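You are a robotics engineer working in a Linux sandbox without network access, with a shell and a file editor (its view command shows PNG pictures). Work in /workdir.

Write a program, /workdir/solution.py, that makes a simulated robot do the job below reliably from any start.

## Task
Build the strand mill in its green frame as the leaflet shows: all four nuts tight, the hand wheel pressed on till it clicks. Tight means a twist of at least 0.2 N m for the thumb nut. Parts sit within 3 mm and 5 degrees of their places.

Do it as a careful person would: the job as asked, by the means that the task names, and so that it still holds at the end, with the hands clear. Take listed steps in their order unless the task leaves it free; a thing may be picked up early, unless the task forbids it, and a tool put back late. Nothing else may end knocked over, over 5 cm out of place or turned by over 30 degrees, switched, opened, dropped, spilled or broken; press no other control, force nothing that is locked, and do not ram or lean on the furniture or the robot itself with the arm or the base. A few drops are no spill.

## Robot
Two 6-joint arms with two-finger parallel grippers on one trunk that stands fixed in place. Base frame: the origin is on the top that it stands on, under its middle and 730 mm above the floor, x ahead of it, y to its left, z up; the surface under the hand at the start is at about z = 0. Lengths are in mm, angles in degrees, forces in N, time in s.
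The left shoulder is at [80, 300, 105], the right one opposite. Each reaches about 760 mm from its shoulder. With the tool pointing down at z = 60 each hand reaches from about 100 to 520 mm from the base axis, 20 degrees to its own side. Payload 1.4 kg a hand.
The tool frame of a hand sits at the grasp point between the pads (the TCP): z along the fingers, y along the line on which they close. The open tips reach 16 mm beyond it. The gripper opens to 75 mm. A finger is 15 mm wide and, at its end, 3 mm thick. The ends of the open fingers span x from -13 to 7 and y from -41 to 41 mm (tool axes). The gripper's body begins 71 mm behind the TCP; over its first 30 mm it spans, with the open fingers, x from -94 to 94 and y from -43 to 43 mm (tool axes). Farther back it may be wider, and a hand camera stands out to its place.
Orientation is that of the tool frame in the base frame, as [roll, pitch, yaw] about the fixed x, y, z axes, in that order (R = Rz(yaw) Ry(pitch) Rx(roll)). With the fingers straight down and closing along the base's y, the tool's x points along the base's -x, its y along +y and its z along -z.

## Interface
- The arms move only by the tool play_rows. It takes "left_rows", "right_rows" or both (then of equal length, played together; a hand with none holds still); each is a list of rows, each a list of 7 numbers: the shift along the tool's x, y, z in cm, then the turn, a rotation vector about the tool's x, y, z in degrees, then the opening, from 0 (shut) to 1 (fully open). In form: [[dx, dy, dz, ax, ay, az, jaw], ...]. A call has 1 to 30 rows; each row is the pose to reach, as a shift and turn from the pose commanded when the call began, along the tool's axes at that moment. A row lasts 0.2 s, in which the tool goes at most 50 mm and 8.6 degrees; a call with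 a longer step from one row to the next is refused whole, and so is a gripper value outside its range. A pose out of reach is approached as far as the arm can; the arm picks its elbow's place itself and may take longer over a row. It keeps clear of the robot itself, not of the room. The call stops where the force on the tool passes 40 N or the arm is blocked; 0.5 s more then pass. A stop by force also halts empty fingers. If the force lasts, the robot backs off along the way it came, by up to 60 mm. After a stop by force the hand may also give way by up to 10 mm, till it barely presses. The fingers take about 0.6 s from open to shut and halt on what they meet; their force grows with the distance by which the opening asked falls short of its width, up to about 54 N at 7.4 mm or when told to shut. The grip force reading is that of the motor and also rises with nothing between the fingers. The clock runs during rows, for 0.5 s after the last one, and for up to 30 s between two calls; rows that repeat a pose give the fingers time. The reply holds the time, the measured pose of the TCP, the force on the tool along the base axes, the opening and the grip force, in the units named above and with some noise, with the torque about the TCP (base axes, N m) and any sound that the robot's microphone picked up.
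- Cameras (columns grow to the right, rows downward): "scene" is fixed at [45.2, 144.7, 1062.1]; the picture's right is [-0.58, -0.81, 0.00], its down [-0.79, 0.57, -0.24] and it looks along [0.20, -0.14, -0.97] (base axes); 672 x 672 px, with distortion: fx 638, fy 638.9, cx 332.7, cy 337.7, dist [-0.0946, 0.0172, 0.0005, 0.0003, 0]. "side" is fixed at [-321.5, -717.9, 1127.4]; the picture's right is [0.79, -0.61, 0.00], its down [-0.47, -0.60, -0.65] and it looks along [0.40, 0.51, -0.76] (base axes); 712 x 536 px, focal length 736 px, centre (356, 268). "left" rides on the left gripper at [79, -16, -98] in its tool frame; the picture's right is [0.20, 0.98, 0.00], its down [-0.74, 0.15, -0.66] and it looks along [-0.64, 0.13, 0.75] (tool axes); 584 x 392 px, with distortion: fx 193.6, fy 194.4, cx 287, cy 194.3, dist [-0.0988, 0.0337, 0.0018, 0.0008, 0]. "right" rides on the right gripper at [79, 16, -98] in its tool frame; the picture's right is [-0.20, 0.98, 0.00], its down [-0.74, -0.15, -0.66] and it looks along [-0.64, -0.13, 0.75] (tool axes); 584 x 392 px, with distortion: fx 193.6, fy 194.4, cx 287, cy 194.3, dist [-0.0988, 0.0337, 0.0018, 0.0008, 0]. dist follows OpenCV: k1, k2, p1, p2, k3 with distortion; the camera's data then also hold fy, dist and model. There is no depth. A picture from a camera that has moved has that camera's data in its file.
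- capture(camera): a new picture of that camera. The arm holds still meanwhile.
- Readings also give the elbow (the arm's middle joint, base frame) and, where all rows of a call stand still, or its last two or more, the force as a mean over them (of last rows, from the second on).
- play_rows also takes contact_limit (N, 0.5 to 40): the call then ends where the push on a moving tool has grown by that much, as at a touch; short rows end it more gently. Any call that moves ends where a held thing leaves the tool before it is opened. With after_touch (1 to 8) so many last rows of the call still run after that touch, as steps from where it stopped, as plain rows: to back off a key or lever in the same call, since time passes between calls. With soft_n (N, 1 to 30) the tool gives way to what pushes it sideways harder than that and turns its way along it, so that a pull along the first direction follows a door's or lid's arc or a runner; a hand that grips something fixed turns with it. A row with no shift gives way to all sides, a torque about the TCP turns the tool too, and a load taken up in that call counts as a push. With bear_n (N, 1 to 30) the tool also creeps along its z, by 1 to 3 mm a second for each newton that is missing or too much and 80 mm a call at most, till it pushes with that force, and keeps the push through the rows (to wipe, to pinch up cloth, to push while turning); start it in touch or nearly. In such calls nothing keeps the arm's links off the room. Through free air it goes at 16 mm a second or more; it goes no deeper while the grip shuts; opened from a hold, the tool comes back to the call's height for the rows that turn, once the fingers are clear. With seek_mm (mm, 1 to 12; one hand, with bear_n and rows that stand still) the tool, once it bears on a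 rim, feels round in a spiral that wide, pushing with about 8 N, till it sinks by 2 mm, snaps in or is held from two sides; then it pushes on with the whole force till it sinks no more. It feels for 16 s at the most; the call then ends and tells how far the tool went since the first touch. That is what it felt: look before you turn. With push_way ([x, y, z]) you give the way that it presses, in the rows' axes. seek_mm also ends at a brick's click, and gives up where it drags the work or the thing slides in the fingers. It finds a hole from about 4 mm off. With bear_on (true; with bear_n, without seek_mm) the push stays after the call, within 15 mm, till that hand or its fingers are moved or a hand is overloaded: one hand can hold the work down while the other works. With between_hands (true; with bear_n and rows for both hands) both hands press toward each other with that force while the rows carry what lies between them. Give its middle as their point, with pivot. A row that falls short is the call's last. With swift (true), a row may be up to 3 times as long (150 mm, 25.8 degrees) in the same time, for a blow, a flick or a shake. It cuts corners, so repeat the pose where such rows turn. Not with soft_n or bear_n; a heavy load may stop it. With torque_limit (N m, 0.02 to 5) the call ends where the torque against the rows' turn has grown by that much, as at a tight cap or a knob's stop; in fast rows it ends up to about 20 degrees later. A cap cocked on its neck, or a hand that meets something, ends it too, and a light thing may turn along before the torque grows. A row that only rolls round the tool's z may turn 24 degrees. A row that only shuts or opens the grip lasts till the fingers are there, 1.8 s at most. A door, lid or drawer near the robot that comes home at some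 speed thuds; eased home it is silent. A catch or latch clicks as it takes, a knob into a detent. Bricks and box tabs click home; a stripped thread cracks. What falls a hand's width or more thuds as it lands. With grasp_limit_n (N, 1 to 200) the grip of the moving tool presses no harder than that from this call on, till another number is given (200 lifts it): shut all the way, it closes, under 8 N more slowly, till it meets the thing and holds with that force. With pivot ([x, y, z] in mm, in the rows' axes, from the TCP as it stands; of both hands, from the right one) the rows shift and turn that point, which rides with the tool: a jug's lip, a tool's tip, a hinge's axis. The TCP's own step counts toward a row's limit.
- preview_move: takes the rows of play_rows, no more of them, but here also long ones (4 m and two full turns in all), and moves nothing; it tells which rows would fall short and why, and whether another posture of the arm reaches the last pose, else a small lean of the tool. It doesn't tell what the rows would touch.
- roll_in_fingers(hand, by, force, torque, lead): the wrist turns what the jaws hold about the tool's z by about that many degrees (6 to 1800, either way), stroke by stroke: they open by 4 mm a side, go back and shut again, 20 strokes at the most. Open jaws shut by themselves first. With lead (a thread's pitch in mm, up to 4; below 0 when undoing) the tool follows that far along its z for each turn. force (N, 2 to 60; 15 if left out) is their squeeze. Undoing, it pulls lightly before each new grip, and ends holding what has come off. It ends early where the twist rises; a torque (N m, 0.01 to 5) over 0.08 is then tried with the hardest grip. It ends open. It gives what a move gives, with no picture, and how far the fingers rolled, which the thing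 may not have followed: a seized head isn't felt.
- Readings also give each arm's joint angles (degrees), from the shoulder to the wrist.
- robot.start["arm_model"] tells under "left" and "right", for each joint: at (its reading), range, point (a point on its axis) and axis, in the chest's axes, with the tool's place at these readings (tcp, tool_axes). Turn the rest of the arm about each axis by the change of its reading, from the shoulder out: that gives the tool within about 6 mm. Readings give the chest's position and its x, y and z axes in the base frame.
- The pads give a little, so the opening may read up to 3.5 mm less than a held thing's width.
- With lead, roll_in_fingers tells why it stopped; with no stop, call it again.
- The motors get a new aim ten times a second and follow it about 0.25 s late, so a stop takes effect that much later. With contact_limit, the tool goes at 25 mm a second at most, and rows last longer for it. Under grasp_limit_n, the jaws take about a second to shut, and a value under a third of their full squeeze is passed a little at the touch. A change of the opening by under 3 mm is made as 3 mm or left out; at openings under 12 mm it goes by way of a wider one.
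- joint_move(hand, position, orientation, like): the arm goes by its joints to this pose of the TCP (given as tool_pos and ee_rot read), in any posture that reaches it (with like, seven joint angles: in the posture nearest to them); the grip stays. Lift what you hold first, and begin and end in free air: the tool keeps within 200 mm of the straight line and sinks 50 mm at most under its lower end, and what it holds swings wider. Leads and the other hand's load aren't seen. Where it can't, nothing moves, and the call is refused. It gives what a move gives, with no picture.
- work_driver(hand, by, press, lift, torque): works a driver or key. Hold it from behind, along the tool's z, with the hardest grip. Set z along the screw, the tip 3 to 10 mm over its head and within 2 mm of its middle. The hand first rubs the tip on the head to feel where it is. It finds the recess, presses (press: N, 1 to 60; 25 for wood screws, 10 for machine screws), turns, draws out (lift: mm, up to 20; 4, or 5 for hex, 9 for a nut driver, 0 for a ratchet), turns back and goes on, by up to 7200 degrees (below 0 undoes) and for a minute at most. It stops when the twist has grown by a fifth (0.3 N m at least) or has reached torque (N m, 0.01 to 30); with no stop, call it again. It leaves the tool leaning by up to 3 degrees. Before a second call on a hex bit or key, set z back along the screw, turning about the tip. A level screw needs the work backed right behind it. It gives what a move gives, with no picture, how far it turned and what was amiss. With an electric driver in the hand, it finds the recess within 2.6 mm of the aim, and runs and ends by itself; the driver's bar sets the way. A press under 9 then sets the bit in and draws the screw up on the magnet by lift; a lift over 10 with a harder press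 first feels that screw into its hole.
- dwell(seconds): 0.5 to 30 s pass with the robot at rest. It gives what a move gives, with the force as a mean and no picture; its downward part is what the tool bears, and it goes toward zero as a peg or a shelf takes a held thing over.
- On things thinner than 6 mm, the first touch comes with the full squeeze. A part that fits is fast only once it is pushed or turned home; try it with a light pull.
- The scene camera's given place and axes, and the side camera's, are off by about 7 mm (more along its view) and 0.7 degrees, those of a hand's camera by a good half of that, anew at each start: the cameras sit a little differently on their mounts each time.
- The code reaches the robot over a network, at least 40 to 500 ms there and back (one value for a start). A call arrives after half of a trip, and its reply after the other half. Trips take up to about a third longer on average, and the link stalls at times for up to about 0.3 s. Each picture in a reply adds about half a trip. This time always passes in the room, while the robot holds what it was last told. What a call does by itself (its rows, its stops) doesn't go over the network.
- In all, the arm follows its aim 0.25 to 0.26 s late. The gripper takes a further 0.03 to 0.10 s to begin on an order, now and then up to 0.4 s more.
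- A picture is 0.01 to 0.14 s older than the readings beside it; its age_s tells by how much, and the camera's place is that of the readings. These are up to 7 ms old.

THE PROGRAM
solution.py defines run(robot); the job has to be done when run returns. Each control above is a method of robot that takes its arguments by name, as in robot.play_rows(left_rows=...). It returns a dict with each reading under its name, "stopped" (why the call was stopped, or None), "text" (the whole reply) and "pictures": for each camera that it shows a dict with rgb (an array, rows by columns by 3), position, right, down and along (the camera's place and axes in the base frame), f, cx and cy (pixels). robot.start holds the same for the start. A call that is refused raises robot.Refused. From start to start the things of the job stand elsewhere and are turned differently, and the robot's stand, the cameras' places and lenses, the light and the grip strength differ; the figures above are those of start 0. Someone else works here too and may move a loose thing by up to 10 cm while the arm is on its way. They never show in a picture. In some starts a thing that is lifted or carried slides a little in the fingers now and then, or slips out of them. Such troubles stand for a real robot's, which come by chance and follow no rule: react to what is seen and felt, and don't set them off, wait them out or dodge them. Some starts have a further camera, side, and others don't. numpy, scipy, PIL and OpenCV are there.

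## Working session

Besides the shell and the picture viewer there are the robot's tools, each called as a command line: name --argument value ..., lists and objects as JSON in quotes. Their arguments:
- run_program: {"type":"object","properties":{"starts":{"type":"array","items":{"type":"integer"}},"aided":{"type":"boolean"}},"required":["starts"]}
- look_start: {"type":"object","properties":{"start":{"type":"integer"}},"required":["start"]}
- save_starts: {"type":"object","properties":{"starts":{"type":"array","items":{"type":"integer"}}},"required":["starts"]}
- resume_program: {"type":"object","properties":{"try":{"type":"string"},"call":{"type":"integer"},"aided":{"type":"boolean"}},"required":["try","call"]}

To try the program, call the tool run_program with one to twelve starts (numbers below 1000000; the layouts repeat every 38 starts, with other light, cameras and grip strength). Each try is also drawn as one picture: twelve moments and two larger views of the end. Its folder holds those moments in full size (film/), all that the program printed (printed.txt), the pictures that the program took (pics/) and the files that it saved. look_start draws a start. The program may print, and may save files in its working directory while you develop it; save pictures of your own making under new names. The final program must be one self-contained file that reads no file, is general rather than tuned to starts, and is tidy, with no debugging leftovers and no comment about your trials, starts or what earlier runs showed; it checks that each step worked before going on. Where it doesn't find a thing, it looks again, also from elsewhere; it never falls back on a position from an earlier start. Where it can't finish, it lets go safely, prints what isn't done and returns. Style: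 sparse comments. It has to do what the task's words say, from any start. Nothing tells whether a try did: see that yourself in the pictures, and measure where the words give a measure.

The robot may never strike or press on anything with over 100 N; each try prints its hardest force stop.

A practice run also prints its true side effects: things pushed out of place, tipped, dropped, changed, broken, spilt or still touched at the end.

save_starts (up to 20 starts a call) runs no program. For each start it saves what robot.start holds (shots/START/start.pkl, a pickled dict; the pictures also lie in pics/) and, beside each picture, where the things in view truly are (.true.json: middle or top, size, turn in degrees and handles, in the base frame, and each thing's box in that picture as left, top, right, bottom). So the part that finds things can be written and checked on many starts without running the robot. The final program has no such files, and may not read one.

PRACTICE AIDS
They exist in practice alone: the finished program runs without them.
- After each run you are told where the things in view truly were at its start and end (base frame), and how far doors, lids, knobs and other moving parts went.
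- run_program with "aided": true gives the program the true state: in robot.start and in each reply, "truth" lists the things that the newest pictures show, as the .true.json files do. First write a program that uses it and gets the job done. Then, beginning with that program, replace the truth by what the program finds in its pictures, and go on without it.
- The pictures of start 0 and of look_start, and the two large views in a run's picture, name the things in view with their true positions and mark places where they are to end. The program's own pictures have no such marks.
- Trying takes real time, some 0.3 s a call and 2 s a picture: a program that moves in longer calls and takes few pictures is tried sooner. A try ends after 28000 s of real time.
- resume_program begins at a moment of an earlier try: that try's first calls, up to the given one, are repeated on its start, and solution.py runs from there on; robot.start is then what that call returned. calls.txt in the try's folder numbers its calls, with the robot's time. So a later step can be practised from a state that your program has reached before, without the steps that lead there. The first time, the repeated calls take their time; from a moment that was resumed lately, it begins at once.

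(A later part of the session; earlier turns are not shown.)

```bash
cd /workdir/dev; cat plan.py job.py
```

```text
# ---------------------------------------------------------------- choosing how to take a part

LIFT = 32.0
SKEWS = twist(np.array([(0, 0, 0, a, b, c) for a, b in ((0, 0), (11, 0), (-11, 0), (0, 11), (0, -11)) for c in (0, 15, -15)], float))


class Seat:
    """Where a part belongs. Distances count back against the way in: where the part meets the seat's mouth,
    where it is clear of the frame, and from where it may slide home alone."""

    def __init__(self, name, kind, T, mouth, clear, fall=0.0, way=-EZ):
        self.name, self.kind, self.T, self.mouth, self.clear, self.fall, self.way = name, kind, T, mouth, clear, fall, way
        self.part = None

    def out(self, T, distance):
        return shifted(T, -self.way * distance)


def seats():
    """The leaflet's steps in order, each a list of places to fill."""
    towers = (("left", TOWER_Y), ("right", -TOWER_Y))
    return [
        [Seat(f"lower {n} brass block", BRASS, pose((0, y, 58.3)), 83, 99, 24) for n, y in towers],
        [Seat("steel roller", STEEL, pose((0, 0, 71)), 15, 86, 6)],
        [Seat(f"{n} spacer block", SPACER, pose((0, y, 86.8)), 57, 73, 12) for n, y in towers],
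        [Seat("red roller", RED, pose((0, 0, 102)), 15, 56, 3)],
        [Seat(f"upper {n} brass block", BRASS, pose((0, y, 115.3), rot(OVER)), 26, 42, 9) for n, y in towers],
        [Seat(f"{n} clamp bar", BAR, pose((0, y, 132.3)), 19, 33, 6) for n, y in towers],
        [Seat(f"{m} {n} thumb nut", NUT, pose((x, y, 144.3)), 11, 27) for m, x in (("back", STUD_X), ("front", -STUD_X))
         for n, y in towers],
        [Seat("hand wheel", WHEEL, pose((0, SHAFT_END - 11, 71), rot((90, 0, 0))), 14, 30, way=EY)],
        [Seat("strand guide", GUIDE, pose((POCKET_X, 0, 52.2)), 21, 36, 6)]]


def tightness(room):
    return np.where(room > 1.2, np.maximum(8 - room, 0) ** 2 / 7, np.inf)


def opening(width):
    return min(75.0, width + 16)


class Ends:
    """The grasps of a part at one end of a move: costs by posture at once, and by room as they are asked for."""

    def __init__(self, arm, room, kind, T, seat=None, held=False, skews=SKEWS[:1]):
        self.arm, self.room, self.kind, self.seat = arm, room, kind, seat
        self.grasps, self.widths, self.extra = (inv(arm.grip)[None], [arm.width], 0) if held else (
            kind.grasps, kind.widths, kind.costs)
        self.same = np.tile(kind.same, (len(skews), 1, 1))
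        self.poses = pose(T[:3, 3]) @ np.repeat(skews, len(kind.same), 0) @ pose(R=T[:3, :3]) @ self.same
        self.tools = self.poses[:, None] @ self.grasps
        down, ahead = -self.tools[..., 2, 2], -self.tools[..., 2, 0]
        self.costs = np.where(down > 0.2, (np.degrees(np.arccos(np.clip(down, -1, 1))) / 28) ** 2, np.inf)
        self.costs += 8 * ramp(ahead, -0.1, -0.7) + np.repeat(norm(untwist(skews), axis=1), len(kind.same))[:, None]
        self.cramp = own_room(inv(arm.foot) @ self.tools)
        self.costs += np.where(self.cramp > 2, 14 * ramp(self.cramp, 40, 0), np.inf)
        way, marks = (seat.way, (0, seat.mouth + 4, seat.clear)) if seat else (-EZ, (0, LIFT))
        tools = self.tools[down > 0.2]
        self.costs[down > 0.2] += np.max([posture_cost(arm.solve(shifted(tools, -way * d), rough=True)) for d in marks], 0)
        self.checked, self.falls = np.zeros(self.costs.shape, bool), np.zeros(self.costs.shape)

    def check(self, k, g):
        T, width, seat = self.tools[k, g], self.widths[g], self.seat
        self.checked[k, g] = True
        if not seat:
            tools = np.array([shifted(T, EZ * z) for z in (1.5, 15, LIFT)])
            self.costs[k, g] += tightness(self.room.clearance(self.arm, tools, opening(width) - 4, enough=1.2).min())
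            if self.costs[k, g] < np.inf and self.cramp[k, g] < 40 and not self.arm.may_reach(shifted(T, -3 * EZ)):
                self.costs[self.cramp < self.cramp[k, g] + 1] += 3
                self.costs[k, g] = np.inf
            return
        heights = np.r_[np.arange(0, seat.fall + 1, 3), np.linspace(seat.fall, seat.clear, 5)[1:]]
        tools = np.array([seat.out(T, d) for d in heights])
        enough = np.where(heights >= seat.fall, 1.2, -np.inf)
        rooms = np.minimum.accumulate(self.room.clearance(self.arm, tools, width + 6, enough=enough)[::-1])[::-1]
        costs = (tightness(rooms) + heights / 3)[heights <= seat.fall]
        self.costs[k, g] += costs.min()
        self.falls[k, g] = heights[costs.argmin()]


class Move:
    """The cheapest grasp that suits both ends; grasp is the hand's pose in the part, T the part's at the far end."""

    def __init__(self, part=None, pick=None, put=None, budget=np.inf):
        self.cost, self.part = np.inf, part
        ends = [end for end in (put, pick) if end]
        while ends:
            total = sum(end.costs.min(0) for end in ends) + put.extra
            g = total.argmin()
            if not total[g] < budget:
                break
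            ways = [end.costs[:, g].argmin() for end in ends]
            unchecked = [(end, k) for end, k in zip(ends, ways) if not end.checked[k, g]]
            if unchecked:
                unchecked[0][0].check(unchecked[0][1], g)
                continue
            same = pick.same[ways[1]] if pick else np.eye(4)
            self.cost, self.arm, self.seat, self.width = total[g], put.arm, put.seat, put.widths[g]
            self.grip, self.T, self.fall = inv(same @ put.grasps[g]), put.poses[ways[0]] @ inv(same), put.falls[ways[0], g]
            self.grasp = inv(part.T) @ pick.tools[ways[1], g] if pick else None
            break

    def __lt__(self, other):
        return self.cost < other.cost


class Planner(Bench):
    def stations(self, part, arms, count=4):
        """Free places on the table that suit these arms."""
        spots = carry(self.arms[0].origin @ inv(self.arms[0].base), np.mgrid[130:431:25, -400:401:25, 12:13].reshape(3, -1).T)
        items = [(FRAME, np.eye(4))] + self.things([part]) + self.robot_items(parked=True)
        items += [(LEAFLET, self.leaflet)] * (self.leaflet is not None)
        free = np.min([hull(solids).distance(carry(inv(T), spots)[:, None], 200) for solids, T in items], 0)
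        free -= min(45, norm(part.kind.corners, axis=1).max())
        cost = np.where(free > 14, (np.maximum(70 - free, 0) / 25) ** 2, np.inf) + 6 * ramp(norm(spots, axis=1), 190, 110)
        cost += sum(((norm(spots[:, :2] - arm.foot[:2, 3], axis=1) - 290) / 70) ** 2 for arm in arms)
        chosen = []
        for k in np.argsort(cost)[:np.isfinite(cost).sum()]:
            if len(chosen) < count and all(norm(spots[k] - p) > 60 for p in chosen):
                chosen.append(spots[k])
        return chosen

    def direct(self, parts, empty, arms):
        """The best move of one of the parts straight into one of the empty seats."""
        best = Move()
        for part, arm in itertools.product(parts, arms):
            room = self.room(arm, [part])
            pick = None if arm.part else Ends(arm, room, part.kind, part.T)
            for seat in empty:
                best = min(best, Move(part, pick, Ends(arm, room, part.kind, seat.T, seat, not pick), best.cost))
        return best

    def relay(self, part, empty, budget=np.inf, onward=True, skews=SKEWS[:1]):
        """The best move to a place on the table from which the part can go on to a seat (or at least lies anew)."""
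        kind, best = part.kind, Move()
        rooms = {arm: self.room(arm, [part]) for arm in self.arms}
        firsts = [arm for arm in self.arms if arm.part is part] or self.arms
        picks = {arm: None if arm.part else Ends(arm, rooms[arm], kind, part.T, skews=skews) for arm in firsts}
        puts = {arm: [Ends(arm, rooms[arm], kind, seat.T, seat) for seat in empty] for arm in self.arms if onward}
        options = []
        for first, second in itertools.product(firsts, self.arms):
            if picks[first] and not np.isfinite(picks[first].costs).any():
                continue
            for spot, rest in itertools.product(self.stations(part, {first, second}), kind.rests):
                turned = np.abs((part.T @ kind.same)[:, 2, :3] @ rest[2, :3] - 1).min() > 0.3
                for yaw in range(0, 1 if kind is WHEEL else 360, 30):
                    T = flat(*spot[:2], 0, yaw) @ rest
                    if rooms[first].distance(kind.solids, shifted(T, EZ * 10)[None], False)[0] < 9:
                        continue
                    down = Ends(first, rooms[first], kind, T, held=not picks[first])
                    up = down if second is first and picks[first] else Ends(second, rooms[second], kind, T)
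                    bound = (down.costs.min(0) + (picks[first].costs.min(0) if picks[first] else 0) + down.extra).min()
                    extra = 30.0 * (turned if onward else not turned)
                    rest_bound = min((up.costs.min(0) + put.costs.min(0) + up.extra).min() for put in puts[second]) if onward else 0
                    options.append((bound + rest_bound + extra, rest_bound + extra, extra, first, second, down, up))
        for bound, later, extra, first, second, down, up in sorted(options, key=lambda o: o[0]):
            if not bound < min(budget, best.cost) - 1:
                break
            move = Move(part, picks[first], down, min(budget, best.cost) - later)
            if move.cost < np.inf:
                move.cost += extra
                if onward:
                    move.cost += min(Move(part, up, put, min(budget, best.cost) - move.cost) for put in puts[second]).cost
                best = min(best, move)
        return best

    def plan(self, parts, empty):
        best = self.direct(parts, empty, [arm for arm in self.arms if arm.part] or self.arms)
        for limit, onward, skews in ((24, True, SKEWS[:1]), (50, True, SKEWS), (999, False, SKEWS)):
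            for part in parts:
                if best.cost > limit:
                    move = self.relay(part, empty, best.cost - 12, onward, skews)
                    move.cost += 12
                    best = min(best, move)
        return best

# ---------------------------------------------------------------- taking a part and setting it in

class Handler(Planner):
    def locate(self, arm, part, shot, reach=14):
        """Fits a loose part near where it is thought to be."""
        solids, view = part.kind.solids, inv(shot.T)
        if part.holder:
            self.locate_holder(arm, part.holder, shot, reach)
        others = arm.in_view() + self.around(shot, [part])
        start = None if part.holder or part.kind.paint == "steel" else cover(shot, solids, view @ part.T, reach)[2]
        before = arm.tool  #D
        fit = arm.sight(shot, solids, part.T, others, (4, 3, 2, 2), table_doubt(part.T, *(2, 2) * bool(part.holder), loose=0), start)
        print('  locate %s %.2f n%.0f s%.1f' % (part.kind.name, fit.score, fit.count, fit.surprise), fit.good, self.robot.n, untwist(inv(part.T) @ fit.place)[[0, 1, 5]], untwist(inv(before) @ arm.tool))  #D
        NOTE('locate', shot, fit)  #D
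        if fit.good:
            part.T = fit.place
        return fit.good

    def locate_holder(self, arm, holder, shot, reach):
        T, parts = self.holders[holder], [p for p in self.parts if p.holder is holder]
        solids = holder.solids + [s for p in parts for s in placed(p.kind.solids, inv(T) @ p.T)]
        start = cover(shot, solids, inv(shot.T) @ T, reach)[2] if reach > 14 else None
        fit = arm.sight(shot, solids, T, arm.in_view(), (7, 5, 3, 2, 2), table_doubt(T, reach / 4, 1, 0), start, 0.25)
        print('  holder %.2f n%.0f s%.1f' % (fit.score, fit.count, fit.surprise), fit.good, untwist(inv(T) @ fit.place)[[0, 1, 5]])  #D
        NOTE('holder', shot, fit)  #D
        if fit.good:
            self.holders[holder] = fit.place
            for part in parts:
                part.T = fit.place @ inv(T) @ part.T

    def recognise(self, part, shot):
        """Makes out anew what a loose part is and how it lies."""
        kinds = [kind for kind in KIT if kind.paint == part.kind.paint]
        fits = []
        for tumbled in (False, True):
            if not fits or fits[0].score < 0.5 or self.fallen & set(kinds):
                fits = identify(shot, kinds, part.T[:3, 3], tumbled, self.around(shot, [part]), 20)
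        print('  recognise', [(f.kind.name[:5], '%.2f %.0f %.2f %.1f' % (f.score, f.merit, getattr(f, 'ribs', 0), f.place[2, 2])) for f in fits[:3]])  #D
        if fits and fits[0].score > 0.3:
            part.kind, part.T = fits[0].kind, fits[0].place
            self.parts = [p for p in self.parts if p is part or p.state != "loose" or norm(p.T[:3, 3] - part.T[:3, 3]) > 15]
            return True

    def inspect(self, arm, part):
        """Looks at a part and its neighbours from near by; a part that is not there is forgotten."""
        for skip in (0, 10):
            shot = self.look_at(arm, part.T[:3, 3], 190, skip)
            if shot is None:
                raise Trouble(f"the {arm.name} hand cannot look at the {part.kind.name}")
            if (part.holder or self.recognise(part, shot)) and self.locate(arm, part, shot, 25 if part.holder else 4):
                part.seen_by = arm
                return self.review(shot)
            self.review(shot)
            if part not in self.parts:
                return
        self.parts.remove(part)
        self.mirages.append(part.T[:2, 3])
        say('mirage', part.kind.name, part.T[:3, 3], self.robot.n)  #D

    def see_grip(self, arm, shot, slid=False):
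        """Fits the held part; a free fit is believed only where it is clearly the better one."""
        solids, T = arm.part.kind.solids, inv(arm.lens) @ arm.grip
        others = arm.in_view(False) + self.around(shot)
        axes = adjoint(inv(arm.grip))
        fit = Fit(shot, [(solids, T)] + others, 0, axes @ np.diag([1, 0.2, 1, 0.2, 0.3, 0.2]), (3, 2, 2))
        free = Fit(shot, [(solids, T)] + others, 0, axes @ np.diag([5, 0.3, 5, 0.6, 10, 0.6]), (9, 6, 4, 3, 2, 2))
        print('  grip %.2f n%.0f s%.1f' % (fit.score, fit.count, fit.surprise), self.robot.n, untwist(arm.lens @ fit.T @ inv(arm.grip)), 'free %.2f n%.0f' % (free.score, free.count), untwist(arm.lens @ free.T @ inv(arm.grip)))  #D
        if free.count > 1.3 * fit.count + 5 or slid and free.count > fit.count:
            fit = free
            say('slid', arm.part.kind.name, self.robot.n, untwist(arm.lens @ free.T @ inv(arm.grip)))  #D
        NOTE('grip', shot, fit)  #D
        arm.grip = arm.lens @ fit.T
        return fit.score > 0.25

    def pick(self, move):
        arm, part = move.arm, move.part
        part.seen_by = None
        self.use(arm)
        self.travel(arm, shifted(part.T @ move.grasp, EZ * LIFT), opening(move.width))
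        for height, within, reach in ((LIFT, 0, 14), (20, 1.5, 5), (0, 1.0, 3)):
            if within and norm(arm.reach(shifted(part.T @ move.grasp, EZ * height), within)[:3]) > 4:
                raise Trouble(f"the {arm.name} hand does not get to the {part.kind.name}")
            if not self.locate(arm, part, self.hide(arm.look(), arm), reach):
                raise Trouble(f"the {part.kind.name} is not where it was")
        arm.set_jaw(0, 3)
        print('  gap', arm.gap, move.width, arm.reply[arm.name + '_finger_force'])  #D
        if not -4.5 < arm.gap - move.width < 2:
            raise Trouble(f"the fingers did not get hold of the {part.kind.name}")
        grip = inv(arm.tool) @ part.T
        across = move.grip[1, :3]
        skew = np.degrees(np.cross(grip[:3, :3] @ across, EY))
        arm.grip = pose((grip[0, 3], move.grip[1, 3], grip[2, 3]), rot(skew) @ grip[:3, :3])
        arm.part, arm.width, part.state, part.holder = part, move.width, "held", None
        arm.slide(shifted(arm.tool, EZ * LIFT))
        self.see_grip(arm, arm.look(), norm(skew) > 6)

    def let_go(self, arm, width, state):
        part = arm.part
        arm.set_jaw(min(75, width), 3)
        part.T, part.state, arm.part = arm.tool @ arm.grip, state, None

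    def set_down(self, move):
        arm, part = move.arm, move.part
        self.travel(arm, shifted(move.T, EZ * LIFT) @ inv(arm.grip))
        self.see_grip(arm, arm.look())
        arm.reach(shifted(move.T, EZ * 8) @ inv(arm.grip), 1.5)
        for height in range(3, -14, -2):
            arm.slide(shifted(move.T, EZ * height) @ inv(arm.grip), 4)
            if (arm.tool @ arm.grip)[2, 3] - move.T[2, 3] - height > 2.5:
                break
        arm.slide(shifted(move.T, EZ * (height + 1.5)) @ inv(arm.grip), 4)
        say('set down', part.kind.name, move.T[:2, 3], height, self.robot.n)  #D
        self.let_go(arm, arm.width + 4, "loose")
        arm.set_jaw(opening(arm.width))
        part.T = move.T
        arm.slide(shifted(arm.tool, EZ * LIFT))

    def hover(self, move, height, within):
        arm = move.arm
        miss = arm.reach(move.seat.out(move.T, height) @ inv(arm.grip), within)
        shot = self.hide(arm.look(), arm)
        if not self.sight_frame(arm, shot) or not self.see_grip(arm, shot):
            say('unsure over', move.seat.name, self.robot.n)  #D
        print('  hover', height, miss, '->', untwist(pose(-move.T[:3, 3]) @ arm.tool @ arm.grip @ inv(move.T) @ pose(move.T[:3, 3])))  #D

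    def press(self, arm, seat, T, height, pace=4):
        """Asks for the held part to come so near its seat; gives how far it trails."""
        goal = seat.out(T, height)
        arm.slide(goal @ inv(arm.grip), pace)
        lag = goal[:3, 3] - (arm.tool @ arm.grip)[:3, 3]
        print('  press %.1f' % height, 'lag', lag, 'force', arm.force, self.robot.n)  #D
        return lag

    def feel_in(self, arm, seat, T):
        """Bears lightly on the seat's mouth and feels for it; gives the seat's pose as felt."""
        ray = arm.tool[:3, :3] @ -arm.lens[:3, 3]
        along = unit(ray - seat.way * (ray @ seat.way))
        across = np.cross(along, seat.way)
        pattern = [(a, b) for b in (0, 0.9, -0.9) for a in (1.5, 3, 4.5, 1.5, -1.5, -3, -4.5, -1.5)]
        offset, height, blocked = np.zeros(3), seat.mouth, np.inf
        while True:
            lag = self.press(arm, seat, shifted(T, offset), height)
            behind = lag @ seat.way
            if behind < 2.5:
                if height + behind < min(seat.mouth - 6, blocked - 3):
                    return shifted(T, offset - lag + seat.way * behind)
                height -= 2.5
            elif pattern:
                blocked = height + behind
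                a, b = pattern.pop(0)
                offset = a * along + b * across
            else:
                raise Trouble(f"the {seat.name} does not go in")

    def approach(self, move):
        arm, seat = move.arm, move.seat
        self.travel(arm, seat.out(move.T, seat.clear) @ inv(arm.grip))
        self.hover(move, seat.clear, 1.5)
        if seat.clear > seat.mouth + 30:
            self.hover(move, seat.clear - 10, 1.0)
        self.hover(move, seat.mouth + 5, 0.7)

    def insert(self, move):
        arm, seat, part = move.arm, move.seat, move.part
        self.approach(move)
        n = self.robot.n  #D
        felt = self.feel_in(arm, seat, move.T)
        say(seat.name, arm.name, 'felt', felt[:2, 3] - move.T[:2, 3], 'in', self.robot.n - n)  #D
        low = move.fall or -2
        for height in np.linspace(seat.mouth - 10, low, int((seat.mouth - low) / 12) + 2)[1:]:
            self.press(arm, seat, felt, height, 8)
        self.let_go(arm, arm.width + 6, "placed")
        part.T, seat.part = move.T, part
        arm.slide(seat.out(felt, seat.clear) @ inv(arm.grip))
        self.check(arm, seat)

    def check(self, arm, seat):
        shot, part = self.hide(arm.look(), arm), seat.part
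        self.sight_frame(arm, shot)
        view = inv(shot.T)
        doubt = adjoint(pose(R=part.T[:3, :3].T)) @ np.diag([*(0.5 + 3 * np.abs(seat.way)), 0.5, 0.5, 0.5])
        fit = Fit(shot, [(part.kind.solids, view @ part.T)] + arm.in_view() + self.around(shot, [part]), 0, doubt, (5, 3, 2, 2))
        print('  check %.2f n%.0f' % (fit.score, fit.count), (shot.T @ fit.T)[:3, 3] - part.T[:3, 3], self.robot.n)  #D
        NOTE('check', shot, fit)  #D


# ---------------------------------------------------------------- the job

class Job(Handler):
    def __init__(self, robot):
        super().__init__(robot)
        self.steps, self.sought = seats(), []

    def fetch(self, empty):
        """Finds, looks at and picks up a part for one of the seats."""
        def parts():
            return [p for p in self.parts if p.state == "loose" and p.kind is empty[0].kind]

        for _ in range(12):
            if self.missing() not in ([], self.sought) or not parts():
                self.search(lambda: not self.missing())
                self.sought = self.missing()
            if not parts():
                raise Trouble(f"no {empty[0].kind.name} is to be seen")
            move = self.plan(parts(), empty)
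            seen = [p for p in parts() if p.seen_by]
            if seen and move.part not in seen:
                other = self.plan(seen, empty)
                move = other if other.cost < move.cost + 6 else move
            if move.cost == np.inf:
                raise Trouble(f"no way to take a {empty[0].kind.name}")
            print('plan', move.part.kind.name, move.part.T[:3, 3], move.arm.name, move.seat and move.seat.name, '%.0f' % move.cost, move.fall)  #D
            if move.part.seen_by is move.arm:
                self.pick(move)
                return move
            self.inspect(move.arm, move.part)
        raise Trouble(f"no {empty[0].kind.name} stays where it is seen")

    def with_grip(self, move, empty):
        """The rest of a move, given how the part lies in the hand."""
        arm, part = move.arm, move.part
        rest = Move(part, None, Ends(arm, self.room(arm), part.kind, move.T, move.seat, True))
        return rest if rest.cost < np.inf else self.plan([part], empty)

    def advance(self, empty):
        move = self.with_grip(self.fetch(empty), empty)
        if move.cost == np.inf:
            raise Trouble("no way to put down what the hand holds")
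        if not move.seat:
            self.set_down(move)
        elif move.part.kind in (NUT, WHEEL):
            self.approach(move)
            self.move = move
            mark(self, 'over ' + move.seat.name)  #D
            raise SystemError
        else:
            self.insert(move)

    def build(self):
        for step in self.steps:
            for attempt in range(12):
                empty = [seat for seat in step if not seat.part]
                if not empty:
                    break
                self.advance(empty)
                mark(self, 'done')  #D
```

```bash
cd /workdir/dev; cat chain.py room.py find.py; cat harness.py build.py dbg.py show.py lib.py x1.py x2.py
```

```text
# ---------------------------------------------------------------- the arm's geometry, from the foot of its first axis

LINKS = ((0, 0, 0), (20, 0, 105), (0, 0, 264), (245.05, 0, 59.9), (0, 0, -74), (0, 0, 0))
AXES = (2, 1, 1, 1, 0, 2)
FLANGE = pose((-44, 0, -166.3), DOWN)
LOWEST = np.array([-140, -55, -62, -178, -88, -118])
HIGHEST = np.array([140, 118, 85, -2, 88, 118])
MASSES = ((1, (0, 0, 132), 1.4), (2, (122, 0, 30), 1.0), (3, (0, 0, -37), 0.45), (4, (0, 0, -20), 0.4),
          (5, (0, 0, -66), 0.7))


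def chain(q):
    """Poses of the six links and the tool, for any array of joint angles."""
    q = np.radians(q)
    T, out = np.eye(4), []
    for j, (link, axis) in enumerate(zip(LINKS, AXES)):
        step = np.tile(pose(link), q.shape[:-1] + (1, 1))
        a, b = (axis + 1) % 3, (axis + 2) % 3
        step[..., a, a] = step[..., b, b] = np.cos(q[..., j])
        step[..., b, a] = np.sin(q[..., j])
        step[..., a, b] = -step[..., b, a]
        T = T @ step
        out.append(T)
    return np.stack(out + [T @ FLANGE], -3)


def joints(T):
    """Joint angles for any array of tool poses; beyond reach the elbow's angle is out of its range."""
    wrist = T @ inv(FLANGE)
    x, y, z = (wrist[..., k, 3] for k in range(3))
    swing = np.arctan2(y, x)
    c, s = np.cos(swing)[..., None], np.sin(swing)[..., None]
    ahead, side = c * wrist[..., 0, :3] + s * wrist[..., 1, :3], c * wrist[..., 1, :3] - s * wrist[..., 0, :3]
    pitch = np.arctan2(ahead[..., 2], wrist[..., 2, 2])
    pitch = np.where(pitch > 2, pitch - 2 * np.pi, pitch)
    r = np.hypot(x, y) - LINKS[4][2] * np.sin(pitch) - LINKS[1][0]
    h = z - LINKS[4][2] * np.cos(pitch) - LINKS[1][2]
    upper, fore = LINKS[2][2], norm(LINKS[3])
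    bend = np.arccos(np.clip((r * r + h * h - upper ** 2 - fore ** 2) / (2 * upper * fore), -1, 1))
    shoulder = np.arctan2(r, h) - np.arctan2(fore * np.sin(bend), upper + fore * np.cos(bend))
    elbow = bend - np.arctan2(LINKS[3][0], LINKS[3][2])
    return np.degrees(np.stack([swing, shoulder, elbow, pitch - shoulder - elbow, -np.arcsin(np.clip(side[..., 2], -1, 1)),
                                np.arctan2(side[..., 0], side[..., 1])], -1))


def leeway(q):
    return np.minimum(q - LOWEST, HIGHEST - q).min(-1)


def gravity(q, load):
    """Torque of the arm's weight and its load on each joint, in N m."""
    links = chain(q)
    torque = np.zeros(np.shape(q))
    for link, at, mass in MASSES + ((6, (0, 0, 0), load),):
        centre = links[..., link, :3, :] @ (*at, 1)
        for j in range(min(link + 1, 6)):
            moment = np.cross(centre - links[..., j, :3, 3], -0.00981 * mass * EZ)
            torque[..., j] += (moment * links[..., j, :3, AXES[j]]).sum(-1)
    return torque


def finger_shape(side):
    levels = [[(6.3, 0, 16.6), (-6.4, 0, 16.6), (5.3, 3.4, 16.6), (-5.4, 3.4, 16.6)]]
    for z, front, back, ridge, thick in ((-3, 8.2, -27, 0.8, 9.5), (-25, 4.2, -46.5, 3.9, 15.7),
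                                         (-52, 4.7, -75, 2.6, 28.4), (-66, 4.7, -90, 2.6, 32)):
        y = 0.063 * (15 - z)
        levels.append([(front, y, z), (back, y, z), (ridge, thick, z), (back + 3, y + 3, z)])
    return [Solid(np.array(a + b) * (1, side, 1), "finger") for a, b in zip(levels, levels[1:])]


FINGERS = {side: finger_shape(side) for side in (-1, 1)}
PALM = [box((-94, 5), pm(45), (-101, -65), "finger")]
WRIST = [prism(ring(-44, 0, 31, 8), -135, -101, "finger"), box((-15, 80), pm(14), (-134, -114), "finger"),
         box((70, 100), pm(30), (-124, -88), "finger")]
LIMBS = ([prism(ring(5, 0, 50, 8), 0, 140, "finger")],
         [box(pm(34), pm(42), (-30, 298), "finger")],
         [box((-35, 90), pm(45), (-35, 95), "finger"), box((90, 280), pm(36), (25, 95), "finger")],
         [box((-35, 92), pm(36), (-108, 0), "finger")],
         [box(pm(34), pm(34), (-40, 34), "finger")])
FOOT = [box(pm(38), pm(102), (0, 12), "finger"), box(pm(40), pm(42), (0, 70), "finger")]
MAST = [prism(ring(0, 0, 50, 12), 0, 65, "finger"), prism(ring(0, 0, 36, 8), 65, 120, "finger"),
        Solid([(x + dx, y, z) for x, y in ring(0, 0, 28, 8) for dx, z in ((5, 100), (-160, 560))], "finger")]


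def hand_scene(T, gap):
    return [(FINGERS[side], T @ pose(EY * side * gap / 2)) for side in (-1, 1)] + [(PALM, T)]

# ---------------------------------------------------------------- keeping clear

class Hull:
    """Convex solids as planes, corners and points along their edges."""

    def __init__(self, solids, spacing=8):
        self.planes = [np.c_[s.normals, -s.offsets].astype(np.float32) for s in solids]
        self.corners = np.vstack([s.points for s in solids])
        self.lo, self.hi = self.corners.min(0), self.corners.max(0)
        self.wires = {fine: wire(solids, spacing * (1 if fine else 2.5)) for fine in (False, True)}

    def distance(self, points, horizon):
        """For each set of points, how near it comes."""
        flatted = points.reshape(-1, 3)
        near = np.flatnonzero(((flatted > self.lo - horizon) & (flatted < self.hi + horizon)).all(1))
        out = np.full(len(flatted), horizon, np.float32)
        if len(near):
            lifted = np.vstack([flatted[near].T, np.ones(len(near))]).astype(np.float32)
            out[near] = np.minimum(np.min([(planes @ lifted).max(0) for planes in self.planes], 0), horizon)
        return out.reshape(points.shape[:-1]).min(-1)


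HULLS = {}


def hull(solids):
    if id(solids) not in HULLS:
        HULLS[id(solids)] = solids, Hull(solids, 4 if solids in FINGERS.values() else 20 if solids in LIMBS else 8)
    return HULLS[id(solids)][1]


class Room:
    """The table and a list of (solids, pose, room to leave) as obstacles."""
    HORIZON = 24

    def __init__(self, items, floor=0.0):
        self.floor = floor
        self.items = [(hull(solids), inv(T), pad) for solids, T, pad in items]
        corners = [carry(T, hull(solids).corners) for solids, T, _ in items]
        self.corners = corners
        self.lo = np.array([c.min(0) - pad for c, (_, _, pad) in zip(corners, items)])
        self.hi = np.array([c.max(0) + pad for c, (_, _, pad) in zip(corners, items)])

    def distance(self, solids, poses, fine=True, want=0):
        """How much room, over what it wants, a body has in each pose."""
        body, horizon = hull(solids), self.HORIZON + want
        cloud = carry(poses, body.wires[fine])
        out = np.minimum(cloud[..., 2].min(1) - self.floor, horizon)
        lo, hi = cloud.min(1)[:, None] - horizon, cloud.max(1)[:, None] + horizon
        near = ((self.lo < hi) & (self.hi > lo)).all(2)
        for k in np.flatnonzero(near.any(0)):
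            (other, into, pad), rows = self.items[k], near[:, k]
            out[rows] = np.min([out[rows], other.distance(carry(into, cloud[rows]), horizon + pad) - pad,
                                body.distance(carry(inv(poses[rows]), self.corners[k]), horizon + pad) - pad], 0)
        return out - want

    def clearance(self, arm, tools, gap, held=None, fine=True, enough=-np.inf):
        """The room that the arm has at each tool pose; held is (solids, pose in the tool)."""
        tools = np.reshape(tools, (-1, 4, 4))
        links = arm.foot @ chain(joints(inv(arm.foot) @ tools))
        bodies = [(PALM, tools, 3), (WRIST, tools, 6)]
        bodies += [(FINGERS[side], tools @ pose(EY * side * gap / 2), 0) for side in (-1, 1)]
        bodies += [(LIMBS[k], links[:, k], 10) for k in (3, 2)] + ([(held[0], tools @ held[1], 0)] if held else [])
        room = np.full(len(tools), float(self.HORIZON))
        for solids, poses, want in bodies:
            room = np.minimum(room, self.distance(solids, poses, fine, want))
            if np.any(room < enough):
                return room
        return np.minimum(room, own_room(inv(arm.foot) @ tools))


def own_room(tools):
    """How far the palm and the camera stay from the arm's own shoulder; the poses are given from its foot."""
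    p = carry(tools, np.array([(-44, 0, -83), (85, 0, -105.0)]))
    p[..., 2] = np.maximum(p[..., 2] - 150, 0)
    return (norm(p, axis=-1) - (136, 52)).min(-1)

# ---------------------------------------------------------------- finding things that stand on the table

SHEET_LEAN = pose(R=rot(EY * 28))
LEAFLET = [prism([(-6, 0), (195, 0), (195, 30), (150, 272), (136, 272)], -213, 213, "steel", axis=1)]


def placed(solids, T):
    return [Solid(carry(T, s.points), s.paint, s.bevel, placed(s.cuts, T)) for s in solids]


class Holder:
    """A wooden holder with the parts that lie on it at first."""

    def __init__(self, solids, paint, radius, height, parts, span):
        self.solids, self.paint, self.radius, self.height, self.parts, self.span = solids, paint, radius, height, parts, span
        self.full = solids + [s for kind, T in parts for s in placed(kind.solids, T)]


HOLDERS = (Holder(CRADLE, "red", 12, 25, [(STEEL, pose((-32, 0, 25))), (RED, pose((32, 0, 25)))], 360),
           Holder(STAND, "blue", 5, 55, [(GUIDE, pose((0, 0, 46)))], 180),
           Holder(RACK, "wood", 12, 10, [(BAR, pose((0, y, 18))) for y in pm(29)], 180))


def blobs(shot, paint, z, least, most, allowed):
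    """Middles, on the plane z, of patches of a paint that are between so many mm thick; the thickest first."""
    mask = ((shot.masks[paint] > 0.4) & ~shot.hidden).astype(np.uint8)
    mask = cv2.morphologyEx(mask, cv2.MORPH_CLOSE, np.ones((3, 3), np.uint8))
    depth = cv2.GaussianBlur(cv2.distanceTransform(mask, cv2.DIST_L2, 5), (0, 0), 1)
    rows, columns = np.nonzero((depth == cv2.dilate(depth, np.ones((7, 7)))) & (depth > 1.2))
    points = shot.on_plane(np.c_[columns, rows], z)
    thick = depth[rows, columns] * carry(inv(shot.T), points)[:, 2] / shot.focal[0]
    out = []
    for k in np.argsort(-thick):
        if least < thick[k] < most and allowed(points[k]) and all(norm(points[k] - p) > 14 for p in out):
            out.append(points[k])
    return out


def table_doubt(T, mm=12, degrees=10, loose=1.0):
    """The twists of a thing that stands on the table, seen by a camera whose place is known so loosely."""
    upright = pose(R=T[:3, :3].T)
    return adjoint(upright) @ np.diag([mm, mm, 2 * loose, 0.5 * loose, 0.5 * loose, degrees])


def guesses(shot, solids, rest, point, yaws, reach, middle):
    """Poses on the table near a point, as (gain, share, pose), by how well they cover their paints."""
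    view = inv(shot.T)
    pixels = int(reach * shot.focal[0] / max(carry(view, point)[2], 40)) + 2
    for yaw in yaws:
        T = flat(*point[:2], 0, yaw) @ flat(-middle[0], -middle[1]) @ rest
        gain, share, moved = cover(shot, solids, view @ T, pixels)
        anchor = carry(T, middle)
        yield gain, share, shifted(T, shot.on_plane(shot.pixels(carry(moved, middle)), anchor[2]) - anchor)


def settle_on(shot, solids, T, reaches, others=(), loose=1.0):
    """Fits a thing that stands on the table; the fit gets its pose there and a merit."""
    view = inv(shot.T)
    fit = Fit(shot, [(solids, view @ T)] + list(others), 0, table_doubt(T, loose=loose), reaches)
    found = shot.T @ fit.T
    spot = shot.on_plane(shot.pixels(fit.T[:3, 3]), T[2, 3])
    fit.place = pose(spot, rot(EZ * rotvec(found @ inv(T))[2]) @ T[:3, :3])
    fit.gain, fit.share, _ = cover(shot, solids, fit.T, 0)
    fit.merit = fit.count * (1 - 0.12 / max(fit.score, 0.12)) * ramp(fit.share, 0, 0.15)
    return fit


def best_fit(shot, solids, rest, points, yaws, reach, tries=3, others=(), loose=1.0, middle=(0, 0, 0)):
    starts = []
    for _, share, T in sorted((g for p in points for g in guesses(shot, solids, rest, p, yaws, reach, middle)),
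                              key=lambda g: -g[0]):
        if share > 0.05 and len(starts) < tries and all(
                norm(T[:3, 3] - S[:3, 3]) > 25 or 20 < norm(rotvec(T @ inv(S))) % 180 < 160 or yaws[-1] > 180
                and norm(rotvec(T @ inv(S))) > 20 for S in starts):
            starts.append(T)
    near = starts and shot.focal[0] > norm(starts[0][:3, 3] - shot.T[:3, 3])
    reaches = (6, 4, 3, 2) if near or len(solids) > 2 else (3, 2, 2)
    fits = [settle_on(shot, solids, T, reaches, others, loose) for T in starts]
    return max(fits, key=lambda f: f.merit, default=None)


def leaflet_merit(shot, places):
    """The leaflet shows as three rows of four pictures with clear gutters; places are rows of x, y and heading."""
    marks = carry(SHEET_LEAN, [(0, y + dy, z + dz) for y in (-151, -50, 50, 151) for z in (36, 124, 212)
                               for dy, dz in ((0, 0), (-46, 5), (46, 5), (0, 45))])
    light = cv2.GaussianBlur(shot.rgb.mean(2), (0, 0), 1.5)
    paper = cv2.morphologyEx(light, cv2.MORPH_CLOSE, np.ones((51, 51), np.uint8))
    ink = cv2.GaussianBlur(np.clip(1 - light / (paper + 0.01), 0, 0.4), (0, 0), 2.5)
    out = []
    for part in np.array_split(places, len(places) // 2000 + 1):
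        c, s = np.cos(np.radians(part[:, 2:])), np.sin(np.radians(part[:, 2:]))
        p = np.stack([part[:, :1] + c * marks[:, 0] - s * marks[:, 1], part[:, 1:2] + s * marks[:, 0] + c * marks[:, 1],
                      marks[:, 2] + 0 * c], -1)
        uv = shot.project(p)
        column, row = np.clip(uv.round().astype(int), 0, shot.size - 1).transpose(2, 0, 1)
        seen = (shot.shows(uv) & ~shot.hidden[row, column]).reshape(len(p), 12, 4)
        dark = ink[row, column].reshape(len(p), 12, 4)
        gutter = (dark * seen)[..., 1:].sum(2) / np.maximum(seen[..., 1:].sum(2), 1)
        out.append((np.clip(dark[..., 0] - gutter - 0.08, -0.12, 0.12) * seen[..., 0] * (seen.sum(2) > 2)).sum(1))
    return np.concatenate(out)


def find_leaflet(shots):
    places = np.mgrid[70:330:12, -330:330:12, -28:29:7].reshape(3, -1).T.astype(float)
    places = places[np.argsort(-sum(leaflet_merit(shot, places) for shot in shots))[:20]]
    places = (places[:, None] + np.mgrid[-8:9:4, -8:9:4, -4:5:2].reshape(3, -1).T).reshape(-1, 3)
    merits = sum(leaflet_merit(shot, places) for shot in shots)
    x, y, yaw = places[merits.argmax()]
    return flat(x, y, 0, yaw), merits.max()


def find_holder(shot, holder, allowed):
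    points = blobs(shot, holder.paint, holder.height, holder.radius / 4, holder.radius * 3, allowed)
    middle = next((s.middle for s in holder.full if s.paint == holder.paint and holder.paint != "wood"), np.zeros(3))
    fit = best_fit(shot, holder.full, np.eye(4), points[:8], range(0, holder.span, 15), 35, middle=middle, loose=2)
    return fit


SORTS = (("brass", 13, 4, 22, (BRASS,)), ("black", 12, 5, 22, (NUT, SPACER)), ("brown", 25, 14, 36, (WHEEL,)))


def ribbed(shot, T):
    """How much the light changes across the upper face of a standing brass block, given in the camera."""
    up = np.sign(inv(T)[2, 3])
    points = np.array([[(x, y, 13 * up) for y in (-3, 0, 3)] for x in np.arange(-6.5, 7)])
    light = shot.colours(shot.pixels(carry(T, points.reshape(-1, 3))).reshape(-1, 3, 2)).mean((1, 2))
    return np.ptp(light) / light.mean()


def identify(shot, kinds, point, tumbled=False, others=(), reach=10):
    """The likeliest kind and pose of the part at a point."""
    fits = []
    for kind in kinds:
        rests = kind.rests if tumbled else kind.rests[:2 if kind is BRASS else 1]
        for rest in rests:
            upright = abs(rest[2, 2]) > 0.9
            yaws = [0] if kind is WHEEL else [0, 15] if kind is NUT and upright else range(0, 180 if upright else 360, 15)
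            fit = best_fit(shot, kind.solids, rest, [point], yaws, reach, 5, others)
            if fit:
                fit.kind, fit.rest = kind, rest
                if kind is BRASS and upright:
                    fit.ribs = ribbed(shot, fit.T)
                    fit.merit *= 1.0 if (fit.ribs > 0.25) == (rest[2, 2] > 0) else 0.3
                fits.append(fit)
    return sorted(fits, key=lambda f: -f.merit)

# ================================================================ DEV HARNESS
import pickle, io, time, traceback, base64, zlib
np.set_printoptions(precision=2, suppress=True, linewidth=200)
LOG, NOTES = [], []
NPIC = [0]


def _named():
    out = {}
    for n, v in globals().items():
        if isinstance(v, (Kind, type)) and getattr(v, '__module__', None) == Kind.__module__ or n in ('FRAME', 'CRADLE', 'RACK', 'STAND', 'LEAFLET'):
            out[n] = v
        if isinstance(v, Kind):
            out[n + '.solids'] = v.solids
    for k, h in enumerate(HOLDERS):
        out['H%d' % k] = h
    return out


def freeze(obj):
    names = {id(v): n for n, v in _named().items()}
    class P(pickle.Pickler):
        def persistent_id(s, o):
            if isinstance(o, Logged): return 'robot'
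            if isinstance(o, Shot): return 'none'
            return names.get(id(o))
    f = io.BytesIO(); P(f).dump(obj); return f.getvalue()


def thaw(data, robot=None):
    names = _named(); names['robot'] = robot; names['none'] = None
    class U(pickle.Unpickler):
        def persistent_load(s, n): return names[n]
    return U(io.BytesIO(data)).load()


class Logged:
    def __init__(s, robot, first=0):
        s.r, s.start, s.Refused, s.n = robot, robot.start, robot.Refused, first
        LOG.append((first, 'start', {}, s.slim(robot.start)))

    def slim(s, r):
        r = dict(r)
        r['pictures'] = {c: dict(p, rgb=cv2.imencode('.png', np.asarray(p['rgb']))[1]) for c, p in r['pictures'].items()}
        return r

    def __getattr__(s, name):
        def call(**k):
            s.n += 1
            r = getattr(s.r, name)(**k)
            LOG.append((s.n, name, k, s.slim(r)))
            if r.get('stopped'): print('   !stopped', s.n, r['stopped'])
            snd = [l for l in r['text'].split('\n') if 'sound' in l.lower() or 'heard' in l.lower()]
            if snd: print('   !sound', s.n, snd)
            return r
        return call


CHECK = {}


def mark(job, tag):
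    CHECK[job.robot.n] = tag, freeze(job)
    print('#', job.robot.n, tag, 't=%.0f' % max(a.reply['time_s'] for a in job.arms))


def NOTE(tag, shot, fit):
    o = fit.outline
    if len(o.points) and hasattr(o, 'trust'):
        NOTES.append((getattr(shot, 'n', LOG[-1][0]), tag, shot.pixels(carry(fit.T, o.points)).astype(np.float32), o.trust.astype(np.float16), o.miss(shot, fit.T).astype(np.float16), fit.T))


_run = globals().get('run')


_print = print
OUT = io.StringIO()


def print(*a, **k):
    _print(*a, **k, file=OUT if QUIET else None)


QUIET = False


def say(*a):
    print('>>', *a)
    if QUIET: _print(*a)


def run(robot):
    global QUIET
    QUIET = True
    t0 = time.process_time()
    robot = Logged(robot, RESUME[0] if RESUME else 0)
    try:
        if RESUME:
            job = thaw(zlib.decompress(base64.b64decode(RESUME[1])), robot)
            experiment(job)
        elif 'experiment' in globals():
            experiment(Job(robot))
        else:
            _run(robot)
    except Exception:
        print(traceback.format_exc()); say(robot.n, traceback.format_exc()[-260:])
    say('calls', robot.n, 'cpu %.0f' % (time.process_time() - t0))
    open('out.txt', 'w').write(OUT.getvalue())
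    pickle.dump((LOG, NOTES, CHECK), open('log.pkl', 'wb'))
"""build.py [final] [exp.py] [run start call]"""
import sys,re,pickle,glob,base64,zlib
MODS=['geo','see','parts','chain','room','find','arm','bench','plan','job']
a=sys.argv[1:]
src=''.join(open(f'/workdir/dev/{m}.py').read() for m in MODS)
if a[:1]==['final']:
    src='\n'.join(l for l in src.split('\n') if not l.rstrip().endswith('#D'))
else:
    src+=open('/workdir/dev/harness.py').read()
    if a and a[0].endswith('.py'): src+='\n'+open(a.pop(0)).read()
    res=None
    if a:
        run,st,call=a
        ck=pickle.load(open(glob.glob(f'/workdir/runs/{int(run):03d}_start{st}*/log.pkl')[0],'rb'))[2][int(call)]
        print('resume at',ck[0]);res=(int(call),base64.b64encode(zlib.compress(ck[1])).decode())
    src+=f'\nRESUME = {res!r}\n'
compile(src,'s','exec');open('/workdir/solution.py','w').write(src);print(src.count('\n'),'lines')
import pickle,glob,json,sys,time
from mont import mont,label
np.set_printoptions(precision=2,suppress=True,linewidth=200)
class Run:
    def __init__(s,run,st=''):
        s.dir=sorted(glob.glob(f'/workdir/runs/{int(run):03d}_start{st}' if st!='' else f'/workdir/runs/{int(run):03d}_*')+glob.glob(f'/workdir/runs/{int(run):03d}_start{st}_*'))[0]
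        log,s.notes,s.check=pickle.load(open(s.dir+'/log.pkl','rb'))
        s.log={n:(name,k,r) for n,name,k,r in log}
    def pic(s,n,cam=None):
        ps=s.log[n][2]['pictures'];p=ps[cam] if cam else list(ps.values())[0]
        return dict(p,rgb=cv2.imdecode(p['rgb'],cv2.IMREAD_UNCHANGED))
    def pics(s,a=1,b=1e9): return [n for n,(name,k,r) in s.log.items() if r['pictures'] and a<=n<=b]
    def job(s,n): return thaw(s.check[n][1])
    def draw(s,n,sc=1,crop=None,tags=None,centre=None,dots=True):
        im=cv2.resize(s.pic(n)['rgb'][...,::-1],None,fx=sc,fy=sc,interpolation=cv2.INTER_CUBIC);allp=[];names=[]
        last={}
        for m,tag,uv,tr,ms,T in s.notes:
            if m==n and (tags is None or any(t in tag for t in tags)): last[tag]=uv,tr,ms
        for tag,(uv,tr,ms) in last.items():
            if 'frame' not in tag or len(last)==1: allp.append(uv)
            names.append(tag)
            for p,t,m in zip((uv+.5)*sc-.5,tr,ms):
                col=(255,0,0) if t<.03 else (0,0,255) if abs(m)>1 else (0,255,255)
                if dots:cv2.circle(im,tuple(int(x) for x in p*16),9,col,-1,cv2.LINE_AA,4)
        if crop:
            w,h=(crop,crop) if np.isscalar(crop) else crop
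            if centre is not None:c=np.array(centre)*sc
            elif allp:p=np.vstack(allp);c=(p.min(0)+p.max(0))/2*sc
            else:c=np.array(im.shape[1::-1])/2
            x=int(np.clip(c[0]-w//2,0,max(0,im.shape[1]-w)));y=int(np.clip(c[1]-h//2,0,max(0,im.shape[0]-h)))
            im=im[y:y+h,x:x+w]
        return label(im,f'{n} '+','.join(names))
def readT(r,h):
    return pose(r[h+'_tool_pos'],Rotation.from_euler('xyz',r[h+'_ee_rot'],degrees=True).as_matrix())
def draw(shot,raw,items,sc=2,crop=None,tag=''):
    im=cv2.resize(raw[...,::-1],None,fx=sc,fy=sc,interpolation=cv2.INTER_CUBIC)
    allp=[]
    for o,T in items:
        uv=shot.pixels(carry(T,o.points));allp.append(uv)
        tr=getattr(o,'trust',np.ones(len(uv)));ms=o.miss(shot,T) if hasattr(o,'found') else 0*tr
        for p,t,m in zip((uv+.5)*sc-.5,tr,ms):
            col=(255,0,0) if t<.03 else (0,0,255) if abs(m)>1 else (0,255,255)
            cv2.circle(im,tuple(int(x) for x in p*16),10,col,-1,cv2.LINE_AA,4)
    if crop:
        p=np.vstack(allp);c=((p.min(0)+p.max(0))/2*sc).astype(int) if len(p) else shot.size*sc//2
        x=int(np.clip(c[0]-crop//2,0,max(0,im.shape[1]-crop)));y=int(np.clip(c[1]-crop//2,0,max(0,im.shape[0]-crop)))
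        im=im[y:y+crop,x:x+crop]
    return label(im,tag)
"""show.py run start cols scale crop(WxH|0) n1 n2 | a-b ... [raw]"""
exec(open('/workdir/dev/lib.py').read())
a=sys.argv[1:];raw='raw' in a
if raw:a.remove('raw')
R=Run(a[0],a[1]);ns=[]
for x in a[5:]:
    ns+=R.pics(*map(int,x.split('-'))) if '-' in x else [int(x)]
crop=None if a[4]=='0' else tuple(map(int,a[4].split('x'))) if 'x' in a[4] else int(a[4])
mont([R.draw(n,float(a[3]),crop,dots=not raw) for n in ns],int(a[2]));print(ns)
for _f in ['geo','see','parts','chain','room','find','arm','bench','plan','job','harness','dbg']:
    exec(compile(open(f'/workdir/dev/{_f}.py').read(),_f,'exec'))
def experiment(job):
    if not RESUME:
        job.survey()
        mark(job,'surveyed')
    job.build()
def experiment(job):
    arm=job.arms[0];rng=np.random.default_rng(1);out=[]
    arm.follow([(0,-10,30,-30,0,0)])
    while len(out)<160:
        b=rng.uniform(-50,50);r=rng.uniform(70,135)
        T=pose(carry(flat(0,0,0,b),(r,0,rng.uniform(18,45))),rot(rng.normal(0,(14,14,0)))@lean(b+rng.uniform(-112,112),0))
        q=joints(T)
        if leeway(q)<3:continue
        mid=chain((b,-10,40,-35,0,q[5]))[6]
        rows=[list(untwist(inv(arm.aim)@arm.base@X)*(.1,.1,.1,1,1,1))+[.5] for X in(mid,T)]
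        r=job.robot.preview_move(left_rows=rows)
        out.append((q,r['text']))
    pickle.dump(out,open('prev.pkl','wb'))
```

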